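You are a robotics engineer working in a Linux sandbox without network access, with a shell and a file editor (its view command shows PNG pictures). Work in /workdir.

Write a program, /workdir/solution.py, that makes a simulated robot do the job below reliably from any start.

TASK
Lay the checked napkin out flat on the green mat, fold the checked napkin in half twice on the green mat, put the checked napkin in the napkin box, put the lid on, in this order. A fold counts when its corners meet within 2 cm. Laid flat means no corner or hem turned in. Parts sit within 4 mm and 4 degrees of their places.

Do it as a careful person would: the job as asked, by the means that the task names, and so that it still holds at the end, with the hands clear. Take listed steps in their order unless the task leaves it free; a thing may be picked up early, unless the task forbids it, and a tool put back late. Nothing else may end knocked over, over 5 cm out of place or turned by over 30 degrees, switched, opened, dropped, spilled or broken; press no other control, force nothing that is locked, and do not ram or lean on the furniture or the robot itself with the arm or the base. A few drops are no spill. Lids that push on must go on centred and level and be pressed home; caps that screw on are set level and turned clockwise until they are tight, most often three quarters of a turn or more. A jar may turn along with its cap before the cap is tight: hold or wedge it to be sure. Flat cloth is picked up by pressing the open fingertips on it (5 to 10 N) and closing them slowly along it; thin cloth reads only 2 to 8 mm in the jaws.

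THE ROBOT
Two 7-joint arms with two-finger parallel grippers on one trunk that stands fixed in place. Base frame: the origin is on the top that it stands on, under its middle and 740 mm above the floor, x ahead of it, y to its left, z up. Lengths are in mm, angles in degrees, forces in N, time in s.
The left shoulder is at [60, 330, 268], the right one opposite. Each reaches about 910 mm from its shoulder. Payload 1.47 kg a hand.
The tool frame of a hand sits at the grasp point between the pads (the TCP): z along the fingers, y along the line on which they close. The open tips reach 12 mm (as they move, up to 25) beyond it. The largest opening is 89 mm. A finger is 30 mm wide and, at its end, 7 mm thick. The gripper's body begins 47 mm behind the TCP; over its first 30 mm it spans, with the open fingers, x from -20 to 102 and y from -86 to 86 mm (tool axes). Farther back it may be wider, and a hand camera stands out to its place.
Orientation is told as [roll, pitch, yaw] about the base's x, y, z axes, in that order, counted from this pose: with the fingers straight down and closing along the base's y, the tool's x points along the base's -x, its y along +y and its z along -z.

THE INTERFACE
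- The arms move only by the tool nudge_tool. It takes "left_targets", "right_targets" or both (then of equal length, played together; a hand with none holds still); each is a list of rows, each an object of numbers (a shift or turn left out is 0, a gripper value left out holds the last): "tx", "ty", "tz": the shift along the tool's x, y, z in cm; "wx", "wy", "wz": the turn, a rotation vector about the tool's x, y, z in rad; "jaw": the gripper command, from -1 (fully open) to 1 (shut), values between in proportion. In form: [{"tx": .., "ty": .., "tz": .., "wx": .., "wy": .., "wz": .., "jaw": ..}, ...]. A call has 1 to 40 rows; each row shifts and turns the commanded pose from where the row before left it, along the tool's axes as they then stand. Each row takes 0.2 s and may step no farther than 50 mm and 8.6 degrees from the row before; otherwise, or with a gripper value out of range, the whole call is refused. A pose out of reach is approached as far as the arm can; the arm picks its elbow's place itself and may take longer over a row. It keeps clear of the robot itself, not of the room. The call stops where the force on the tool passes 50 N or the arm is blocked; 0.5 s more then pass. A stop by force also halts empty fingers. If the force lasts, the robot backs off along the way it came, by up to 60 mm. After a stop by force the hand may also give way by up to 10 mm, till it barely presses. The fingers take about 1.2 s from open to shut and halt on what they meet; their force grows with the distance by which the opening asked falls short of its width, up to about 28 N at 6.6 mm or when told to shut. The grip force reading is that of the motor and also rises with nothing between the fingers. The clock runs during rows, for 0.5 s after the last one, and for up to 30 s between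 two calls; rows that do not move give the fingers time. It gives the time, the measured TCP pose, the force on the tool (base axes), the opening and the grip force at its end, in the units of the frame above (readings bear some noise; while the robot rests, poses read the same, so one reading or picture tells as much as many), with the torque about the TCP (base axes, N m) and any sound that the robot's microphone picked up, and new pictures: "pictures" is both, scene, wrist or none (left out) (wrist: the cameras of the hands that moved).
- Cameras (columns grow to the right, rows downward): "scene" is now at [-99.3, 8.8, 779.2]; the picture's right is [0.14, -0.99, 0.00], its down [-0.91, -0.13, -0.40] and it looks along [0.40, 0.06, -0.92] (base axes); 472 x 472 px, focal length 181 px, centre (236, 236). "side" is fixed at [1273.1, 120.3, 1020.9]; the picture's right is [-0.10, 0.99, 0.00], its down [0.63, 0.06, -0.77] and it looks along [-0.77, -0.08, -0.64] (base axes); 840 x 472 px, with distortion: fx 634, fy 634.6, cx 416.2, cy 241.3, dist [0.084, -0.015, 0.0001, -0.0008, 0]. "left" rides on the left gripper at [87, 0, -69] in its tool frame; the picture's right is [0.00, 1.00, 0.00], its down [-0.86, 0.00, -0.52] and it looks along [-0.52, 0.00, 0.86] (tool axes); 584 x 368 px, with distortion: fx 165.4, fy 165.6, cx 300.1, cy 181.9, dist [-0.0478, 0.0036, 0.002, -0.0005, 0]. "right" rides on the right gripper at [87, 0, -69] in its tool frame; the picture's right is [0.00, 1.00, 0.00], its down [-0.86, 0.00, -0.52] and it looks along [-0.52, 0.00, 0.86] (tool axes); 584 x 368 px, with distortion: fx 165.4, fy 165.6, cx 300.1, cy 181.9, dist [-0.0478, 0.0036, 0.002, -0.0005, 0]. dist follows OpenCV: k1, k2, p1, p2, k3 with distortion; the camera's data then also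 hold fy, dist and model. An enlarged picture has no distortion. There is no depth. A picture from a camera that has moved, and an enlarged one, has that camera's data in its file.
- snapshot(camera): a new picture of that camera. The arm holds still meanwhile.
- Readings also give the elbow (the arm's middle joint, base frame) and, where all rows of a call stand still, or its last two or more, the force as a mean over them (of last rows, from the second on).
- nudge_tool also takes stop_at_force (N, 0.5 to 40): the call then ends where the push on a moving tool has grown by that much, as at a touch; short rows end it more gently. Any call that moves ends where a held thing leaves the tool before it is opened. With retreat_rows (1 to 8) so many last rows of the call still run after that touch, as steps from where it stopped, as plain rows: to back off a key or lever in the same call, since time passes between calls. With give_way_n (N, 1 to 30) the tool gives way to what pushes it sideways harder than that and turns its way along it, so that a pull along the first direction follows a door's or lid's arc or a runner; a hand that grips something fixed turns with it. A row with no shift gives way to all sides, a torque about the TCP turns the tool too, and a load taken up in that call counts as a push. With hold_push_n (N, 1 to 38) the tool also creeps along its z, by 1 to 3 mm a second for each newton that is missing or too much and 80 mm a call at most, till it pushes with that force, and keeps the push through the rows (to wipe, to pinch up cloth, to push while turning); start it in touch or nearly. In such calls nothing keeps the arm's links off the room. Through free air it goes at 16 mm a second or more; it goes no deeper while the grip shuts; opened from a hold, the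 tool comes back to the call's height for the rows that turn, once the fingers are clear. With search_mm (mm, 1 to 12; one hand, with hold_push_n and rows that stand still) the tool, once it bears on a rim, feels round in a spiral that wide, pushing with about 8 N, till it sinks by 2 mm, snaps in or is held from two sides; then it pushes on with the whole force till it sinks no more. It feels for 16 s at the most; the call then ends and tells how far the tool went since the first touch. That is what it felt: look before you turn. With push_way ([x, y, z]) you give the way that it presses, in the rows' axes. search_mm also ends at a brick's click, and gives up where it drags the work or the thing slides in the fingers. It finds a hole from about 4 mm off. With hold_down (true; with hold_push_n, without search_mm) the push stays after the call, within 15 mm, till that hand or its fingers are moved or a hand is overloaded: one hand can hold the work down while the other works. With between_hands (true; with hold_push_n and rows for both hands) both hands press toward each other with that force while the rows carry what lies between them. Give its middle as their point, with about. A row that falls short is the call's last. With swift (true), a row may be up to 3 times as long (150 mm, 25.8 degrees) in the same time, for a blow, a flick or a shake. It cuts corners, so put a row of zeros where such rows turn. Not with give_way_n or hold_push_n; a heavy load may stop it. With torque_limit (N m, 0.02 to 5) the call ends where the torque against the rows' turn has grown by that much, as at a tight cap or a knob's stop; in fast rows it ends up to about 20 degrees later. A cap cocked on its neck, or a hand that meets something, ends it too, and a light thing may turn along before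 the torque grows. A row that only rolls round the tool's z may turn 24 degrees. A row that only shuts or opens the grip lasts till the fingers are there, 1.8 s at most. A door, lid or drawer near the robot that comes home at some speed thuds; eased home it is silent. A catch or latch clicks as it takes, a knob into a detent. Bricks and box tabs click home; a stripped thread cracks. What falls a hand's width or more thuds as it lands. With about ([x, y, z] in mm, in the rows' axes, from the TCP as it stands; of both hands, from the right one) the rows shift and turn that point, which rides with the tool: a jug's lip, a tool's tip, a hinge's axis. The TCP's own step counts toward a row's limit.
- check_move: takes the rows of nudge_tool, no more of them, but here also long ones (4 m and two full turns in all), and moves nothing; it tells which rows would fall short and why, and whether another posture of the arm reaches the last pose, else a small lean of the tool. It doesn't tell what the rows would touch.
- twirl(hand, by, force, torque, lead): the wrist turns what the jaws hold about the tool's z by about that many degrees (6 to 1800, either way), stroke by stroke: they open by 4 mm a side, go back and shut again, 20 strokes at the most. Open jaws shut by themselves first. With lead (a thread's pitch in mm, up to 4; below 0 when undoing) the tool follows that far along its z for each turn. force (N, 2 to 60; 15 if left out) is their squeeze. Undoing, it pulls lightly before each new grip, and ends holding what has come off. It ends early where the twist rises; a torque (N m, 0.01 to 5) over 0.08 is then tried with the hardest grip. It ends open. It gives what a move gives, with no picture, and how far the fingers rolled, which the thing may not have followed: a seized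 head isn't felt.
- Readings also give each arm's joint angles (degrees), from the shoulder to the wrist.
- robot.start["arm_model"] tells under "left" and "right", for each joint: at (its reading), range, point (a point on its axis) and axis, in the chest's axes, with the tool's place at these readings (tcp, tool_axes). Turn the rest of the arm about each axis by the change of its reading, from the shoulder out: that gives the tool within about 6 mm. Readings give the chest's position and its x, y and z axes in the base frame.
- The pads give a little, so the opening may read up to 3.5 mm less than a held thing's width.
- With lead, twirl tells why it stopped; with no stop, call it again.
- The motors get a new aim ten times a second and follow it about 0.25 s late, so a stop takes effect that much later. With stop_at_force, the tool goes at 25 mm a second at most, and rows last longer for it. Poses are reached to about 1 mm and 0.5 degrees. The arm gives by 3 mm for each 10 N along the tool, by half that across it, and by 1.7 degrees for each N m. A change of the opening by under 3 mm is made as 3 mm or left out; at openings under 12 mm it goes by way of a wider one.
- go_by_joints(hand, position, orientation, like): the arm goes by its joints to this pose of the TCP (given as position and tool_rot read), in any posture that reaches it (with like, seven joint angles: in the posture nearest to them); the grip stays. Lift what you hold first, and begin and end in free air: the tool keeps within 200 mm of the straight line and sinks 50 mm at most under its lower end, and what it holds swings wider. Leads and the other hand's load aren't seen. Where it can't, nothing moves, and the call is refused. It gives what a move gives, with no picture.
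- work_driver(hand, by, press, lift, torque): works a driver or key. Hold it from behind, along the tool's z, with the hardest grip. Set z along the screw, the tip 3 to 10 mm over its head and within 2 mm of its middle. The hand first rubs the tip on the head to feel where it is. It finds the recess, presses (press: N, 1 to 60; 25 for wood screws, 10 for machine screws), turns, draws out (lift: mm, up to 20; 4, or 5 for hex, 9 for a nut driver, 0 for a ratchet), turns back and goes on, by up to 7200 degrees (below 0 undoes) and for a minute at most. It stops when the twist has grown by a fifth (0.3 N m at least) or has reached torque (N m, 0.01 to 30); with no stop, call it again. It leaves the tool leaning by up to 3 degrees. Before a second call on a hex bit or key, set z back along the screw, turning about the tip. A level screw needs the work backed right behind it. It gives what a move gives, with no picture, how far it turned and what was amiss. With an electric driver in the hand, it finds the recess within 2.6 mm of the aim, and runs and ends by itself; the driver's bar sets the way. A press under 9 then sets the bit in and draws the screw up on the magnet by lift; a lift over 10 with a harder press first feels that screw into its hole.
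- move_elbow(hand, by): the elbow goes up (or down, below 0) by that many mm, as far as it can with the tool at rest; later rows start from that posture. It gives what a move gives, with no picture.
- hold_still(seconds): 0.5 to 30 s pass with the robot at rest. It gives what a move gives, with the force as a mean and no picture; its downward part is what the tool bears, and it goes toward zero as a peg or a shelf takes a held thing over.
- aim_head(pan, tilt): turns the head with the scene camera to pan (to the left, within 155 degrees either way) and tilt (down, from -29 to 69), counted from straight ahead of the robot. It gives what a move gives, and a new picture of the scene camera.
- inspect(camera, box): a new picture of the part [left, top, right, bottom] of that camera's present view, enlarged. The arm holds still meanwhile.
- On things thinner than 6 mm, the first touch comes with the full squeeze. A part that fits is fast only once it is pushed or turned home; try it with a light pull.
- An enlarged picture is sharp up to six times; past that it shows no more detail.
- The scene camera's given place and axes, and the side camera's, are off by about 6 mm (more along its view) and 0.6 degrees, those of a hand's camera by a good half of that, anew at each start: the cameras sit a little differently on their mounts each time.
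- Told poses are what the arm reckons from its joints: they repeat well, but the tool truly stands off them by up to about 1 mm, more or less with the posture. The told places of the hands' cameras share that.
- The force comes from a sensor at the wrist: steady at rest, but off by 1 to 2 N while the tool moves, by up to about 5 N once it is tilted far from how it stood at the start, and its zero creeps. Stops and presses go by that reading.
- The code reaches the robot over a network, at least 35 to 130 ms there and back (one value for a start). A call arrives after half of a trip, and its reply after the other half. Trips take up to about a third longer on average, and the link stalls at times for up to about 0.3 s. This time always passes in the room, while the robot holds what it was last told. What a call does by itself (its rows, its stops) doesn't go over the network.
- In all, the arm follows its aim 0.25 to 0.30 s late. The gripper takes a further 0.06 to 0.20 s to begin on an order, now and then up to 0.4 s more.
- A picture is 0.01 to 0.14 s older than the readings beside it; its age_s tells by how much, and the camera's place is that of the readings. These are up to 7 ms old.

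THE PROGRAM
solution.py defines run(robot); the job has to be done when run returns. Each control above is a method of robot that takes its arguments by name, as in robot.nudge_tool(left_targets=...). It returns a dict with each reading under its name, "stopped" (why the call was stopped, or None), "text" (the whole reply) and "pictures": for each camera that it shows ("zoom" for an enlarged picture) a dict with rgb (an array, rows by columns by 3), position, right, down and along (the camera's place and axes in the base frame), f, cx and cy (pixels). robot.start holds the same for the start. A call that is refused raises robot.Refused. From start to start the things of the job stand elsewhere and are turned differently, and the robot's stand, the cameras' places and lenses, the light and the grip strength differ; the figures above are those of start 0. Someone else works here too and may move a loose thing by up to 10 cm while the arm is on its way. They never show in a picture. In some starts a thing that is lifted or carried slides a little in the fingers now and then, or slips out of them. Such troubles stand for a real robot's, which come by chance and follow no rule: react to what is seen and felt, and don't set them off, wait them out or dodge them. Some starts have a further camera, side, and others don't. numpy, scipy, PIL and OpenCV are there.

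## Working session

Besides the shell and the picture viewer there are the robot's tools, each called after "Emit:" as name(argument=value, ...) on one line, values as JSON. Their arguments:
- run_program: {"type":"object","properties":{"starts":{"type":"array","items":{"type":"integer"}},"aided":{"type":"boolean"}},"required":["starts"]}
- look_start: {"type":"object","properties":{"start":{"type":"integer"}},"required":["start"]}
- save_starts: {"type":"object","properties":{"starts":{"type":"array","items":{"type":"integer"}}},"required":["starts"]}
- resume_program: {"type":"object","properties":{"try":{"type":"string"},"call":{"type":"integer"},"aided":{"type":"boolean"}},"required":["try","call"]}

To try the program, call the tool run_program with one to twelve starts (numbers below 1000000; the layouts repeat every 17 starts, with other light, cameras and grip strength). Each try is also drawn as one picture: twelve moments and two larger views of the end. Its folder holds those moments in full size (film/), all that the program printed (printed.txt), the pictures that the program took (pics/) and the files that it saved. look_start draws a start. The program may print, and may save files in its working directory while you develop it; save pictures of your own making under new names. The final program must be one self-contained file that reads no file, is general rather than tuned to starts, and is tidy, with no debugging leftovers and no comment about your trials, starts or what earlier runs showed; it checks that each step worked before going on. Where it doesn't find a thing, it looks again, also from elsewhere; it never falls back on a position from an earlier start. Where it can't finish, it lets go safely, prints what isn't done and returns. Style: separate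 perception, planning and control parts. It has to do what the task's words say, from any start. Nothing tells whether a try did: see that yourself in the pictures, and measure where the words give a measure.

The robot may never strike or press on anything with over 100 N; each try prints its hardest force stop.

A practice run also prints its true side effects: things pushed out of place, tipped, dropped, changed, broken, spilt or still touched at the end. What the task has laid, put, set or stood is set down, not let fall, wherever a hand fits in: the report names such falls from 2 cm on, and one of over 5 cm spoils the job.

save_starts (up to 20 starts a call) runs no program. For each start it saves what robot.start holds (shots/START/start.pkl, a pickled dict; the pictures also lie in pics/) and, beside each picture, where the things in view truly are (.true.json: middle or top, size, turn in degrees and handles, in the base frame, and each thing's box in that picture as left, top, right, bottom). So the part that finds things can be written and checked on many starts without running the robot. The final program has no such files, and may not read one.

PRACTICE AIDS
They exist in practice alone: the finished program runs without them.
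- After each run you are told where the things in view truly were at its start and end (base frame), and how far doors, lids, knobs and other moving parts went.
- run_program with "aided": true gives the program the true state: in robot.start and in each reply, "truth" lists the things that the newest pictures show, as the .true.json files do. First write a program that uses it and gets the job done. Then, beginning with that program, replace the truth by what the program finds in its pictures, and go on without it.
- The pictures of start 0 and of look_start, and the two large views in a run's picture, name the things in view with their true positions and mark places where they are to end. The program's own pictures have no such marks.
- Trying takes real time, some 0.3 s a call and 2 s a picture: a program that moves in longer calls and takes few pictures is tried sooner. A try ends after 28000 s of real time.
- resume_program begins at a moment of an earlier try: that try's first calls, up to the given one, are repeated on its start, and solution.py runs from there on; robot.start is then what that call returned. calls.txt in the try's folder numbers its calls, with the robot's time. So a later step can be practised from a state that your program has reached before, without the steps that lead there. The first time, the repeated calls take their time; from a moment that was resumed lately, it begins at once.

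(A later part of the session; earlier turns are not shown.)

```bash
cd /workdir; cat src/e_job.py; cat dev/hook.py; cat dev/build.py
```

```text
# ======================================================================================
# The job
# ======================================================================================

OWN_HAND = {'box': 'left', 'lid': 'right'}
HEAD_TURNS = ((0, 58), (25, 55), (-25, 55), (0, 40))


class Job:
    def __init__(self, robot):
        self.arms = Arms(robot)
        self.eyes = Eyes(self.arms)
        self.mat = None
        self.blocks = {}
        self.homes = {}
        self.held_edge = None
        self.corners = None

    # ----- looking --------------------------------------------------------------------

    def search(self, find):
        """What a finder makes of the head camera's pictures, tried with the head turned several ways."""
        self.arms.travel({})
        for pan, tilt in HEAD_TURNS:
            found = find(self.eyes.turn_head(pan, tilt))
            if found is not None:
                return found
        found = find(self.view_from('right', survey_pose(np.array([420., -60.]))))
        if found is None:
            raise GiveUp('something that the job needs is not to be seen')
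        return found

    def view_from(self, hand, pose):
        self.arms.travel({hand: pose})
        return self.eyes.snapshot(hand)

    def picture_of(self, block, hand, view):
        return self.eyes.close_up(hand, replace(block, side=block.side + 50).vertices(), view).picture

    def locate(self, name, hand, yaw=None):
        """Measures the box or the lid from straight above, following it if it has been moved."""
        for attempt in range(5):
            block = self.blocks[name]
            view = self.view_from(hand, hover_pose(hand, block.centre, 230, yaw))
            rough = find_blocks(view).get(name)
            fitted = rough and fit_block([self.picture_of(rough, hand, view)], rough, self.eyes.mounts[hand])
            if fitted:
                found = fitted[0]
            else:
                found = rough or self.search(lambda seen: find_blocks(seen).get(name))
            self.blocks[name] = replace(found, yaw=block.yaw + wrap(found.yaw - block.yaw, 90))
            DEV.note('locate', name, bool(fitted), self.blocks[name])
            if fitted and length(found.centre - block.centre) < 40:
                return self.blocks[name]
        raise Setback(f'the {name} could not be measured')

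    def calibrate(self, name):
        """Finds how a hand's camera sits on its mount, from views of a block at several turns and heights."""
        hand = OWN_HAND[name]
        for attempt in range(3):
            block = self.locate(name, hand)
            middle = easy_yaw(hand, block.centre)
            poses = [hover_pose(hand, block.centre + shift, z, middle + turn) for shift, z, turn in
                     (((50, 0), 340, 75), ((0, 0), 190, 75), ((0, 0), 190, -75), ((-40, 0), 340, -75))]
            pictures = [self.picture_of(block, hand, self.view_from(hand, pose)) for pose in poses]
            fitted = fit_block(pictures, replace(block, side=(BOX if name == 'box' else LID).side),
                               self.eyes.mounts[hand], calibrate=True, reaches=(12, 6, 3, 3))
            DEV.note('calibrate', name, fitted)
            if fitted and length(fitted[0].centre - block.centre) < 12:
                self.blocks[name], self.eyes.mounts[hand] = fitted
                return

    def survey(self):
        """Looks at the napkin from above."""
        for shift in ((0, 0), (-30, -120), (-30, 100)):
            self.arms.travel({'right': survey_pose(work_centre(self.mat) + shift)})
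            rim = np.array(list(itertools.product(*zip(self.mat.low - 20, self.mat.high + 20))))
            cloth = find_cloth(self.eyes.close_up('right', at_height(rim, 0)), self.mat)
            if cloth:
                DEV.show(cloth)
                return cloth
        raise GiveUp('the napkin is not on the mat')

    # ----- box and lid ----------------------------------------------------------------

    def take(self, name, hand, grip):
        opening = 26 if name == 'box' else 72
        self.arms.travel({hand: raised(grip)}, opening)
        self.arms.move([{hand: shifted(grip, z=32 if name == 'box' else 20)}])
        self.arms.move([{hand: grip}], step=5, stop_at_force=8)
        self.arms.wait([hand], opening=0)
        if not self.arms.holds(hand) or (self.arms.opening(hand) > 30) != (name == 'lid'):
            raise Setback(f'the grip on the {name} failed')

    def release(self, hand):
        self.arms.wait([hand], opening=min(self.arms.opening(hand) + 24, WIDE_OPEN))
        self.arms.move([{hand: raised(self.arms.aim[hand])}], step=25)

    def carry(self, name, hand, goal, obstacles=(), cloth=None):
        """Brings the box or the lid to a goal, just clear of the table, and sees that it got there."""
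        for attempt in range(6):
            try:
                block = self.locate(name, hand)
                if length(block.centre - goal.centre) < 12 and abs(block.yaw - goal.yaw) < 5:
                    return
                others = [b.corners() for other, b in self.blocks.items() if other != name]
                route = plan_route(block, goal, others + list(obstacles), self.mat)
                poses = route and plan_carry(name, block, route, hand, cloth)
                if not poses:
                    raise GiveUp(f'there is no way to carry the {name}')
                self.take(name, hand, poses[0])
                self.homes.setdefault(name, block)
                try:
                    self.arms.move([{hand: shifted(pose, z=8)} for pose in poses] + [{hand: poses[-1]}], step=30)
                finally:
                    self.blocks[name] = carried(block, poses[0], self.arms.aim[hand])
                self.release(hand)
            except Setback as setback:
                DEV.note('SETBACK', setback)
                self.release(hand)
        raise GiveUp(f'the {name} could not be moved')

    def clear_mat(self):
        self.mat = self.search(find_mat)
        for name in ('box', 'lid'):
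            self.blocks[name] = self.search(lambda view: find_blocks(view).get(name))
        self.calibrate('box')
        self.calibrate('lid')
        overview = self.view_from('right', survey_pose(work_centre(self.mat)))
        self.mat = find_mat(overview) or self.mat
        cloth = find_cloth(overview, self.mat)
        DEV.note('mat', self.mat)
        for name in ('box', 'lid'):
            hand = OWN_HAND[name]
            view = self.view_from(hand, hover_pose(hand, self.blocks[name].centre, 340))
            places = parking_places(name, self.blocks[name], self.mat)
            own = replace(self.blocks[name], side=260).corners()
            free = [p for p in places if clutter(view, replace(p, side=p.side + 50).corners(), own) < 0.03]
            DEV.note('parking', name, [round(clutter(view, replace(p, side=p.side + 50).corners(), own), 2) for p in places])
            self.carry(name, hand, free[0] if free else max(places, key=lambda p: p.centre[0]), cloth=cloth)

    # ----- laying flat ----------------------------------------------------------------

    def set_cloth_down(self):
        """Lowers whatever cloth the hands still hold onto the mat and lets go."""
        arms, anyway = self.arms, dict(may_stop=True, guarded=False)
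        holding = [hand for hand in HANDS if arms.opening(hand) < 12 and arms.holds(hand) and arms.aim[hand][2] > 45]
        empty = [hand for hand in HANDS if hand not in holding]
        if empty:
            arms.wait(empty, 2, PINCH_OPENING, **anyway)
            arms.move([{hand: raised(arms.aim[hand]) for hand in empty}], **anyway)
        if holding:
            if empty:
                arms.move(plan_travel(arms.aim, {**arms.aim, empty[0]: REST[empty[0]]}), **anyway)
            middle = np.mean([arms.aim[hand][:2] for hand in holding], 0)
            shift = np.clip(middle, work_centre(self.mat) - 70, work_centre(self.mat) + 70) - middle
            over = arms.stance(holding, shift)
            arms.move([over, {hand: pose_at(pose, TIP + 12, pose[3]) for hand, pose in over.items()}], step=25, **anyway)
            arms.wait(holding, 2, PINCH_OPENING, **anyway)

    def hang(self, hand, grip, path):
        self.arms.pinch({hand: grip})
        self.arms.move([{hand: pose} for pose in path[:2]])
        self.arms.wait([hand], 3)
        self.arms.move([{hand: pose} for pose in path[2:]], step=28)
        self.arms.smooth_out([hand], 10 * unit((path[-1] - path[-2])[:2]))

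    def spread(self, hold, lay):
        self.arms.pinch(lay.pair.stance(lay.pair.middle, 0))
        self.arms.move(lay.lift())
        gap = self.arms.stretch(hold.span + 14)
        DEV.note('gap', lay.pair.gap, '->', gap)
        self.arms.move(lay.stances(gap), step=24)
        DEV.peek(self.arms, 'laid', hold.depth == SHALLOW)
        self.arms.smooth_out(HANDS, 25 * lay.course)
        self.held_edge = -lay.course if hold.depth == SHALLOW else None

    def lay_flat(self):
        last_move, spreads = None, 0
        for attempt in range(10):
            try:
                cloth = self.survey()
                DEV.stage(self, 'unfold')
                self.corners = flat_corners(cloth)
                if self.corners is not None and self.mat.margin(self.corners) > 0:
                    return
                holds = unfolding_holds(cloth, last_move, self.held_edge) if spreads < 7 else []
                hold, lay = next(((h, lay) for h in holds if (lay := plan_spread(h, self.mat))), (None, None))
                if lay:
                    DEV.show(cloth, [hold.first, hold.second], f'spread {hold.depth} {hold.span:.0f} turn {lay.turn:.0f} {heading(lay.course):.0f} {lay.profile[0][0]}')
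                    last_move, spreads = 'spread', spreads + 1
                    self.spread(hold, lay)
                    continue
                plan = plan_hang(cloth, self.mat, last_move)
                if plan is None:
                    raise GiveUp('the napkin is out of reach')
                DEV.show(cloth, [plan[1][:2]], 'hang')
                last_move, spreads = 'hang', 0
                self.hang(*plan)
            except Setback as setback:
                DEV.note('SETBACK', setback)
                last_move = None
                self.set_cloth_down()
        raise GiveUp('the napkin would not lie flat')

    # ----- folding --------------------------------------------------------------------

    def lower_corners(self, lay):
        """The corners of the half that lies on the mat, each seen by the hand that will come down on it."""
        corners = []
        for hand, pose in lay.pair.stance(lay.origin, 0, lay.turn, lay.pair.gap + 2 * INSET).items():
            place, window = pose[:2], np.array([[-1, -1], [1, 1], [-1, 1], [1, -1]]) * 95 + pose[:2]
            cloth = find_cloth(self.eyes.close_up(hand, at_height(window, 0)), self.mat, window=tuple(window[:2]))
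            corner = cloth and corner_near(cloth, place, lay.course, unit(lay.origin - place))
            DEV.show(cloth) if cloth else None
            DEV.note('lower', hand, corner, 'planned', place)
            if corner is None:
                raise Setback('a lower corner is not to be seen')
            corners.append(corner)
        return corners

    def fold_over(self, lay, offset):
        """With the edge in hand, trails the free half onto the mat and lays the edge onto its corners."""
        self.arms.move(lay.lift(), step=35)
        self.arms.wait(HANDS, 4)
        self.arms.move(lay.stances(), step=18)
        lower = self.lower_corners(lay)
        self.arms.move(plan_landing(lay, lower, offset), step=15)
        DEV.peek(self.arms, 'landed')
        self.arms.let_fall_outward(normal_toward(lower[0] - lower[1], lay.course))
        self.held_edge = lay.course

    def fold_once(self):
        holds = sorted(edge_holds(self.corners, SHALLOW),
                       key=lambda hold: 0 if self.held_edge is None else -hold.inward @ self.held_edge)
        lay = plan_fold(holds, self.mat, (90, -90, 80, 100, -80, -100), NAPKIN - SHALLOW - 12)
        if lay is None:
            raise Setback('no edge of the flat napkin is within reach')
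        DEV.note('fold1', lay.turn, lay.course, lay.origin, lay.pair)
        self.arms.pinch(lay.pair.stance(lay.pair.middle, 0))
        self.fold_over(lay, 13)
        cloth = self.survey()
        self.corners = outer_square(cloth)
        DEV.note('FOLD1', side_lengths(self.corners), flaws(cloth, self.corners))
        DEV.stage(self, 'folded once')

    def fold_again(self):
        inset = (side_lengths(self.corners).min() - NARROW_GAP) / 2
        holds = [hold for hold in edge_holds(self.corners, BITE - 1.5, inset) if length(hold.first - hold.second) < 200]
        lay = plan_fold(holds, self.mat, (0, 180), NAPKIN - BITE)
        if lay is None:
            raise Setback('no end of the folded napkin is within reach')
        DEV.note('fold2', lay.turn, lay.course, lay.origin, lay.pair)
        pair = lay.pair
        self.arms.scoop(pair.stance(pair.middle - pair.inward * (SCOOP_OPENING - 3) / 2, 0, lean=-3.5),
                        pair.inward, SCOOP_OPENING)
        self.fold_over(lay, 15)
        cloth = self.survey()
        self.corners = outer_square(cloth)
        DEV.note('FOLD2', side_lengths(self.corners), flaws(cloth, self.corners))
        DEV.stage(self, 'folded twice')


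def run(robot):
    job = Job(robot)
    job.clear_mat()
    job.lay_flat()
    job.fold_once()
    job.fold_again()


# ---- development hook (not in the final program) ----
import time as _time, pickle as _pickle, glob as _glob, traceback as _tb, os as _os
np.set_printoptions(precision=1, suppress=True, linewidth=220)
class _Dev:
    def __init__(s): s.f=open('log.txt','a',buffering=1); s.n=0; s.k=0; s.t0=_time.time(); s.truth={}; s.clock=0; s.base=0
    def note(s,*a): print('  NOTE',*[round(float(x),1) if isinstance(x,(float,np.floating)) else x for x in a],file=s.f)
    def show(s,cloth,marks=None,text=''):
        t=cloth.top; im=np.ascontiguousarray(np.clip(t.rgb,0,255).astype(np.uint8)[::-1,::-1,::-1]); H,W=im.shape[:2]
        px=lambda p:(int(round(W-1-(p[1]-t.low[1])/t.step)),int(round(H-1-(p[0]-t.low[0])/t.step)))
        if marks is None: s.k+=1
        for c in cloth.corners:
            if c.quality>0.15: cv2.putText(im,'%d'%(c.quality*100),px(c.place-c.inward*24+[-6,14]),0,0.6,(0,0,255) if c.quality>0.4 else (255,0,0),2)
        for p in (marks if marks is not None else []): cv2.drawMarker(im,px(p),(0,0,0),cv2.MARKER_CROSS,16,2)
        for p in s.truth.get('checked napkin',{}).get('own_corners',[]): cv2.circle(im,px(p),3,(255,255,0),1)
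        cv2.putText(im,f'call {s.n+s.base} '+text,(4,H-8),0,0.6,(255,255,255),2)
        cv2.imwrite(f'top_{s.k:02d}.png',im)
        if text: s.note('plan',text)
    def stage(s,job,name):
        st={k:v for k,v in job.__dict__.items() if k not in('arms','eyes')}
        st['blocks']={k:dict(v.__dict__) for k,v in job.blocks.items()}; st['homes']={k:dict(v.__dict__) for k,v in job.homes.items()}; st['mat']=dict(job.mat.__dict__)
        _pickle.dump((s.clock,st,job.eyes.mounts,job.arms.aim),open(f'state_{s.n+s.base:04d}.pkl','wb')); s.note('STAGE',name,'call',s.n+s.base)
    def restore(s,job,folder):
        clock=job.arms.readings['clock']; best=None
        for f in sorted(_glob.glob(f'/workdir/runs/{folder}/state_*.pkl')):
            d=_pickle.load(open(f,'rb'))
            if d[0]<=clock+0.3: best=d; s.base=int(f[-8:-4])
        c,st,mounts,aim=best; job.__dict__.update(st); job.eyes.mounts=mounts
        job.blocks={k:Block(**v) for k,v in st['blocks'].items()}; job.homes={k:Block(**v) for k,v in st.get('homes',{}).items()}; job.mat=Mat(**st['mat'])
        s.note('restored',c,clock)
    def peek(s,arms,tag,on=True,box=(210,130,390,270)):
        if PEEK and on:
            for h in HANDS:
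                d=arms.call('inspect',camera=h,box=list(box)); cv2.imwrite(f'peek_{s.n+s.base:04d}_{tag}_{h[0]}.png',d['pictures']['zoom']['rgb'][:,:,::-1])
    def wrap(s,robot):
        dev=s
        class Proxy:
            start=robot.start; Refused=robot.Refused
            def __getattr__(p,name):
                def f(**k):
                    d=getattr(robot,name)(**k); dev.n+=1; dev.clock=d.get('clock',dev.clock)
                    opts={a:b for a,b in k.items() if 'targets' not in a}; rows=len(k.get('left_targets') or k.get('right_targets') or [])
                    hs=[h for h in HANDS if h+'_targets' in k]
                    print(f"[{dev.n+dev.base} {_time.time()-dev.t0:.0f}s c{dev.clock}] {name[:5]} {rows or ''} {opts or ''}",*[f"{h[0]}:{np.array(d[h+'_position'])} {np.array(d[h+'_tool_rot'])} F{d[h+'_force']} o{d[h+'_opening']} g{d[h+'_gripper_force']:.0f} j{[round(x) for x in d[h+'_joint angles'][2::2]]}" for h in hs],file=dev.f)
                    for l in d['text'].split('\n'):
                        if not l.startswith(('left_','right_','clock','chest','head ')) and 'times; it has' not in l and 'joints allow' not in l and l!='taken' and 'stops so far' not in l: print('    !',l,file=dev.f)
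                    for t in d.get('truth') or []:
                        if 'centre' in t and d.get('pictures'):
                            old=dev.truth.get(t['name']); dev.truth[t['name']]=t
                            if 'own_corners' in t:
                                if old is None or old['own_corners']!=t['own_corners']:
                                    C=np.array(t['own_corners']); D=np.linalg.norm(C[:,None]-C,axis=-1)
                                    print('  TRUE napkin',C.astype(int).tolist(),'open',t['lies_open'],'top',t['top_z'],'d',np.round(D[[0,1,2,3,0,1],[1,2,3,0,2,3]]).astype(int).tolist(),file=dev.f)
                            elif old is None or (old['centre'],old['yaw'])!=(t['centre'],t['yaw']): print('  TRUE',t['name'],t['centre'],t['yaw'],'tilt',t.get('tilt'),t.get('foot_top_z'),file=dev.f)
                    return d
                return f
        return Proxy()
DEV=_Dev(); PEEK=True
_run=run
def run(robot):
    try: (experiment if 'experiment' in globals() else _run)(DEV.wrap(robot))
    except Exception: DEV.note('EXCEPTION',_tb.format_exc()); print(_tb.format_exc()[-600:])
import sys,glob,re
src=''.join(open(f).read() for f in sorted(glob.glob('/workdir/src/?_*.py')))
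if len(sys.argv)>1 and sys.argv[1]=='final':
    src=''.join(l for l in src.splitlines(True) if 'DEV.' not in l)
else:
    src+=open('/workdir/dev/hook.py').read()
    if len(sys.argv)>1: src+=open(sys.argv[1]).read()
compile(src,'solution.py','exec'); open('/workdir/solution.py','w').write(src); print(len(src.splitlines()),'lines')
```

```bash
cd /workdir; python3 dev/build.py; nproc; free -g | head -2
```

```text
1448 lines
2
               total        used        free      shared  buff/cache   available
Mem:               3           0           3           0           0           3
```

Emit:
run_program(starts=[0,3,4,7,14,15,9,12], aided=true)

```text
start 0: the program ran to its end; ended at 321 s after 170 calls; force stops 0; side effects: none; picture: runs/021_start0/film.png
truly, at the start (base frame, mm): checked napkin middle [336.0, -126.0, 21.0], its own corners [[425.0, -151.0, 1.0], [345.0, -53.0, 2.0], [364.0, -71.0, 24.0], [273.0, -226.0, 24.0]], 20% lying open; green mat top [265.0, -100.0, 0.0], turned 90.0 degrees; napkin box top [253.0, 158.0, 4.0], turned -163.0 degrees; napkin box middle [253.0, 158.0, 20.0], turned -163.0 degrees; bow lid middle [307.0, -322.0, 22.0], turned -24.0 degrees
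truly, at the end (base frame, mm): checked napkin middle [307.0, 5.0, 7.0], its own corners [[370.0, -55.0, 1.0], [271.0, -182.0, 1.0], [334.0, -97.0, 1.0], [336.0, 211.0, 1.0]], 39% lying open; green mat top [265.0, -100.0, 0.0], turned 90.0 degrees; napkin box top [316.0, 363.0, 4.0], turned -180.0 degrees; napkin box middle [316.0, 363.0, 20.0], turned -180.0 degrees; bow lid middle [313.0, -407.0, 22.0], turned 0.0 degrees
Traceback (most recent call last):
  File "solution.py", line 1447, in run
    try: (experiment if 'experiment' in globals() else _run)(DEV.wrap(robot))
         ~~~~~~~~~~~~~~~~~~~~~~~~~~~~~~~~~~~~~~~~~~~~~~~~~~~^^^^^^^^^^^^^^^^^
  File "solution.py", line 1383, in run
    job.lay_flat()
    ~~~~~~~~~~~~^^
  File "solution.py", line 1320, in lay_flat
    raise GiveUp('the napkin would not lie flat')
<run_path>.GiveUp: the napkin would not lie flat

start 3: the program ran to its end; ended at 108 s after 135 calls; force stops 0; side effects: none; picture: runs/021_start3/film.png
truly, at the start (base frame, mm): checked napkin middle [316.0, 19.0, 19.0], its own corners [[391.0, -25.0, 1.0], [338.0, 65.0, 1.0], [356.0, 58.0, 36.0], [243.0, -88.0, 6.0]], 22% lying open; green mat top [315.0, 0.0, 0.0], turned 90.0 degrees; napkin box top [345.0, 248.0, 4.0], turned -158.0 degrees; napkin box middle [345.0, 248.0, 20.0], turned -158.0 degrees; bow lid middle [368.0, -260.0, 22.0], turned -38.0 degrees
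truly, at the end (base frame, mm): checked napkin middle [316.0, 19.0, 19.0], its own corners [[391.0, -25.0, 1.0], [338.0, 65.0, 1.0], [356.0, 58.0, 36.0], [243.0, -88.0, 6.0]], 22% lying open; green mat top [315.0, 0.0, 0.0], turned 90.0 degrees; napkin box top [339.0, 386.0, 4.0], turned -180.0 degrees; napkin box middle [339.0, 386.0, 20.0], turned -180.0 degrees; bow lid middle [368.0, -260.0, 22.0], turned -38.0 degrees; teal t-shirt middle [169.0, -573.0, 36.0], its own corners (two of the hem, then the upper outer ends) [[165.0, -494.0, 5.0], [173.0, -566.0, 5.0], [71.0, -622.0, 5.0], [246.0, -518.0, 5.0]], the middle of its top edge [146.0, -657.0, 9.0], 20% lying open; washing tub middle [160.0, -570.0, 35.0], turned 180.0 degrees
 'experiment' in globals() else _run)(DEV.wrap(robot))
         ~~~~~~~~~~~~~~~~~~~~~~~~~~~~~~~~~~~~~~~~~~~~~~~~~~~^^^^^^^^^^^^^^^^^
  File "solution.py", line 1382, in run
    job.clear_mat()
    ~~~~~~~~~~~~~^^
  File "solution.py", line 1256, in clear_mat
    self.carry(name, hand, free[0] if free else max(places, key=lambda p: p.centre[0]), cloth=cloth)
    ~~~~~~~~~~^^^^^^^^^^^^^^^^^^^^^^^^^^^^^^^^^^^^^^^^^^^^^^^^^^^^^^^^^^^^^^^^^^^^^^^^^^^^^^^^^^^^^^
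  File "solution.py", line 1237, in carry
    raise GiveUp(f'the {name} could not be moved')
<run_path>.GiveUp: the box could not be moved

start 4: the program ran to its end; ended at 324 s after 170 calls; force stops 0; side effects: none; picture: runs/021_start4/film.png
truly, at the start (base frame, mm): checked napkin middle [270.0, 39.0, 20.0], its own corners [[358.0, 31.0, 5.0], [271.0, 86.0, 1.0], [282.0, 94.0, 1.0], [211.0, -85.0, 1.0]], 21% lying open; green mat top [265.0, 50.0, 0.0], turned 90.0 degrees; napkin box top [288.0, 306.0, 4.0], turned -10.0 degrees; napkin box middle [288.0, 306.0, 20.0], turned -10.0 degrees; bow lid middle [280.0, -213.0, 22.0], turned -101.0 degrees
truly, at the end (base frame, mm): checked napkin middle [290.0, 24.0, 5.0], its own corners [[335.0, -7.0, 1.0], [235.0, -184.0, 1.0], [471.0, 21.0, 1.0], [288.0, 235.0, 1.0]], 68% lying open; green mat top [265.0, 50.0, 0.0], turned 90.0 degrees; napkin box top [317.0, 384.0, 4.0], turned 0.0 degrees; napkin box middle [317.0, 384.0, 20.0], turned 0.0 degrees; bow lid middle [367.0, -384.0, 22.0], turned -90.0 degrees; teal t-shirt middle [132.0, -570.0, 36.0], its own corners (two of the hem, then the upper outer ends) [[148.0, -492.0, 5.0], [137.0, -564.0, 5.0], [24.0, -592.0, 5.0], [220.0, -537.0, 5.0]], the middle of its top edge [88.0, -645.0, 9.0], 20% lying open; washing tub middle [122.0, -565.0, 35.0], turned 165.0 degrees
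Traceback (most recent call last):
  File "solution.py", line 1447, in run
    try: (experiment if 'experiment' in globals() else _run)(DEV.wrap(robot))
         ~~~~~~~~~~~~~~~~~~~~~~~~~~~~~~~~~~~~~~~~~~~~~~~~~~~^^^^^^^^^^^^^^^^^
  File "solution.py", line 1383, in run
    job.lay_flat()
    ~~~~~~~~~~~~^^
  File "solution.py", line 1320, in lay_flat
    raise GiveUp('the napkin would not lie flat')
<run_path>.GiveUp: the napkin would not lie flat

start 7: the program ran to its end; ended at 321 s after 164 calls; force stops 0; side effects: none; picture: runs/021_start7/film.png
truly, at the start (base frame, mm): checked napkin middle [375.0, -5.0, 21.0], its own corners [[469.0, -28.0, 4.0], [386.0, 41.0, 1.0], [404.0, 44.0, 28.0], [352.0, -124.0, 5.0]], 22% lying open; green mat top [415.0, 0.0, 0.0], turned 90.0 degrees; napkin box top [516.0, 263.0, 4.0], turned -10.0 degrees; napkin box middle [516.0, 263.0, 20.0], turned -10.0 degrees; bow lid middle [467.0, -303.0, 22.0], turned 89.0 degrees
truly, at the end (base frame, mm): checked napkin middle [383.0, 6.0, 2.0], its own corners [[237.0, -151.0, 9.0], [534.0, -140.0, 1.0], [521.0, 165.0, 8.0], [261.0, 123.0, 3.0]], 92% lying open; green mat top [415.0, 0.0, 0.0], turned 90.0 degrees; napkin box top [511.0, 385.0, 4.0], turned 0.0 degrees; napkin box middle [511.0, 385.0, 20.0], turned 0.0 degrees; bow lid middle [466.0, -385.0, 22.0], turned 90.0 degrees
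Traceback (most recent call last):
  File "solution.py", line 1447, in run
    try: (experiment if 'experiment' in globals() else _run)(DEV.wrap(robot))
         ~~~~~~~~~~~~~~~~~~~~~~~~~~~~~~~~~~~~~~~~~~~~~~~~~~~^^^^^^^^^^^^^^^^^
  File "solution.py", line 1383, in run
    job.lay_flat()
    ~~~~~~~~~~~~^^
  File "solution.py", line 1320, in lay_flat
    raise GiveUp('the napkin would not lie flat')
<run_path>.GiveUp: the napkin would not lie flat

start 14: the program ran to its end; ended at 65 s after 50 calls; force stops 0; side effects: none; picture: runs/021_start14/film.png
truly, at the start (base frame, mm): checked napkin middle [410.0, -187.0, 19.0], its own corners [[499.0, -215.0, 1.0], [413.0, -126.0, 1.0], [421.0, -163.0, 52.0], [374.0, -323.0, 3.0]], 25% lying open; green mat top [415.0, -150.0, 0.0], turned 90.0 degrees; napkin box top [431.0, 63.0, 4.0], turned -30.0 degrees; napkin box middle [431.0, 63.0, 20.0], turned -30.0 degrees; bow lid middle [411.0, -434.0, 22.0], turned 27.0 degrees
truly, at the end (base frame, mm): checked napkin middle [410.0, -187.0, 19.0], its own corners [[499.0, -215.0, 1.0], [413.0, -126.0, 1.0], [421.0, -163.0, 52.0], [374.0, -323.0, 3.0]], 25% lying open; green mat top [415.0, -150.0, 0.0], turned 90.0 degrees; napkin box top [439.0, 317.0, 4.0], turned 0.0 degrees; napkin box middle [439.0, 317.0, 20.0], turned 0.0 degrees; bow lid middle [411.0, -434.0, 22.0], turned 27.0 degrees; teal t-shirt middle [269.0, -723.0, 36.0], its own corners (two of the hem, then the upper outer ends) [[265.0, -644.0, 5.0], [273.0, -716.0, 5.0], [171.0, -772.0, 5.0], [346.0, -668.0, 5.0]], the middle of its top edge [246.0, -807.0, 9.0], 20% lying open; washing tub middle [260.0, -720.0, 35.0], turned 180.0 degrees
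ear_mat
    self.carry(name, hand, free[0] if free else max(places, key=lambda p: p.centre[0]), cloth=cloth)
    ~~~~~~~~~~^^^^^^^^^^^^^^^^^^^^^^^^^^^^^^^^^^^^^^^^^^^^^^^^^^^^^^^^^^^^^^^^^^^^^^^^^^^^^^^^^^^^^^
  File "solution.py", line 1236, in carry
    self.release(hand)
    ~~~~~~~~~~~~^^^^^^
  File "solution.py", line 1213, in release
    self.arms.move([{hand: raised(self.arms.aim[hand])}], step=25)
    ~~~~~~~~~~~~~~^^^^^^^^^^^^^^^^^^^^^^^^^^^^^^^^^^^^^^^^^^^^^^^^
  File "solution.py", line 1001, in move
    raise Setback(stopped)
<run_path>.Setback: the left hand fell short of its aim

start 15: the program ran to its end; ended at 345 s after 172 calls; force stops 0; side effects: none; picture: runs/021_start15/film.png
truly, at the start (base frame, mm): checked napkin middle [538.0, -164.0, 21.0], its own corners [[619.0, -196.0, 7.0], [552.0, -105.0, 1.0], [579.0, -123.0, 8.0], [471.0, -268.0, 2.0]], 21% lying open; green mat top [465.0, -200.0, 0.0], turned 90.0 degrees; napkin box top [453.0, 89.0, 4.0], turned 167.0 degrees; napkin box middle [453.0, 89.0, 20.0], turned 167.0 degrees; bow lid middle [510.0, -434.0, 22.0], turned 98.0 degrees
truly, at the end (base frame, mm): checked napkin middle [414.0, -81.0, 9.0], its own corners [[397.0, -138.0, 1.0], [453.0, -251.0, 2.0], [480.0, -145.0, 1.0], [400.0, 121.0, 2.0]], 48% lying open; green mat top [465.0, -200.0, 0.0], turned 90.0 degrees; napkin box top [442.0, 266.0, 4.0], turned 180.0 degrees; napkin box middle [442.0, 266.0, 20.0], turned 180.0 degrees; bow lid middle [518.0, -505.0, 22.0], turned 90.0 degrees
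Traceback (most recent call last):
  File "solution.py", line 1447, in run
    try: (experiment if 'experiment' in globals() else _run)(DEV.wrap(robot))
         ~~~~~~~~~~~~~~~~~~~~~~~~~~~~~~~~~~~~~~~~~~~~~~~~~~~^^^^^^^^^^^^^^^^^
  File "solution.py", line 1383, in run
    job.lay_flat()
    ~~~~~~~~~~~~^^
  File "solution.py", line 1320, in lay_flat
    raise GiveUp('the napkin would not lie flat')
<run_path>.GiveUp: the napkin would not lie flat

start 9: the program ran to its end; ended at 345 s after 178 calls; force stops 0; side effects: none; picture: runs/021_start9/film.png
truly, at the start (base frame, mm): checked napkin middle [324.0, -57.0, 23.0], its own corners [[401.0, -113.0, 1.0], [350.0, -38.0, 0.0], [375.0, -25.0, 16.0], [212.0, -136.0, 1.0]], 21% lying open; green mat top [315.0, -50.0, 0.0], turned 90.0 degrees; napkin box top [337.0, 121.0, 4.0], turned 168.0 degrees; napkin box middle [337.0, 121.0, 20.0], turned 168.0 degrees; bow lid middle [318.0, -288.0, 22.0], turned 57.0 degrees
truly, at the end (base frame, mm): checked napkin middle [345.0, -19.0, 8.0], its own corners [[379.0, -235.0, 1.0], [389.0, 61.0, 20.0], [390.0, 184.0, 14.0], [304.0, -30.0, 1.0]], 40% lying open; green mat top [315.0, -50.0, 0.0], turned 90.0 degrees; napkin box top [338.0, 385.0, 4.0], turned 180.0 degrees; napkin box middle [338.0, 385.0, 20.0], turned 180.0 degrees; bow lid middle [312.0, -384.0, 22.0], turned 90.0 degrees
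Traceback (most recent call last):
  File "solution.py", line 1447, in run
    try: (experiment if 'experiment' in globals() else _run)(DEV.wrap(robot))
         ~~~~~~~~~~~~~~~~~~~~~~~~~~~~~~~~~~~~~~~~~~~~~~~~~~~^^^^^^^^^^^^^^^^^
  File "solution.py", line 1383, in run
    job.lay_flat()
    ~~~~~~~~~~~~^^
  File "solution.py", line 1320, in lay_flat
    raise GiveUp('the napkin would not lie flat')
<run_path>.GiveUp: the napkin would not lie flat

start 12: the program ran to its end; ended at 371 s after 174 calls; force stops 0; side effects: none; picture: runs/021_start12/film.png
truly, at the start (base frame, mm): checked napkin middle [239.0, -25.0, 19.0], its own corners [[325.0, -36.0, 7.0], [257.0, 25.0, 1.0], [266.0, 30.0, 20.0], [156.0, -124.0, 1.0]], 21% lying open; green mat top [265.0, -50.0, 0.0], turned 90.0 degrees; napkin box top [312.0, 223.0, 4.0], turned 57.0 degrees; napkin box middle [312.0, 223.0, 20.0], turned 57.0 degrees; bow lid middle [390.0, -433.0, 22.0], turned -173.0 degrees
truly, at the end (base frame, mm): checked napkin middle [334.0, 16.0, 3.0], its own corners [[207.0, -134.0, 1.0], [487.0, -132.0, 1.0], [477.0, 176.0, 1.0], [200.0, 157.0, 2.0]], 84% lying open; green mat top [265.0, -50.0, 0.0], turned 90.0 degrees; napkin box top [315.0, 385.0, 4.0], turned 90.0 degrees; napkin box middle [315.0, 385.0, 20.0], turned 90.0 degrees; bow lid middle [392.0, -433.0, 22.0], turned 179.0 degrees
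Traceback (most recent call last):
  File "solution.py", line 1447, in run
    try: (experiment if 'experiment' in globals() else _run)(DEV.wrap(robot))
         ~~~~~~~~~~~~~~~~~~~~~~~~~~~~~~~~~~~~~~~~~~~~~~~~~~~^^^^^^^^^^^^^^^^^
  File "solution.py", line 1383, in run
    job.lay_flat()
    ~~~~~~~~~~~~^^
  File "solution.py", line 1320, in lay_flat
    raise GiveUp('the napkin would not lie flat')
<run_path>.GiveUp: the napkin would not lie flat
```

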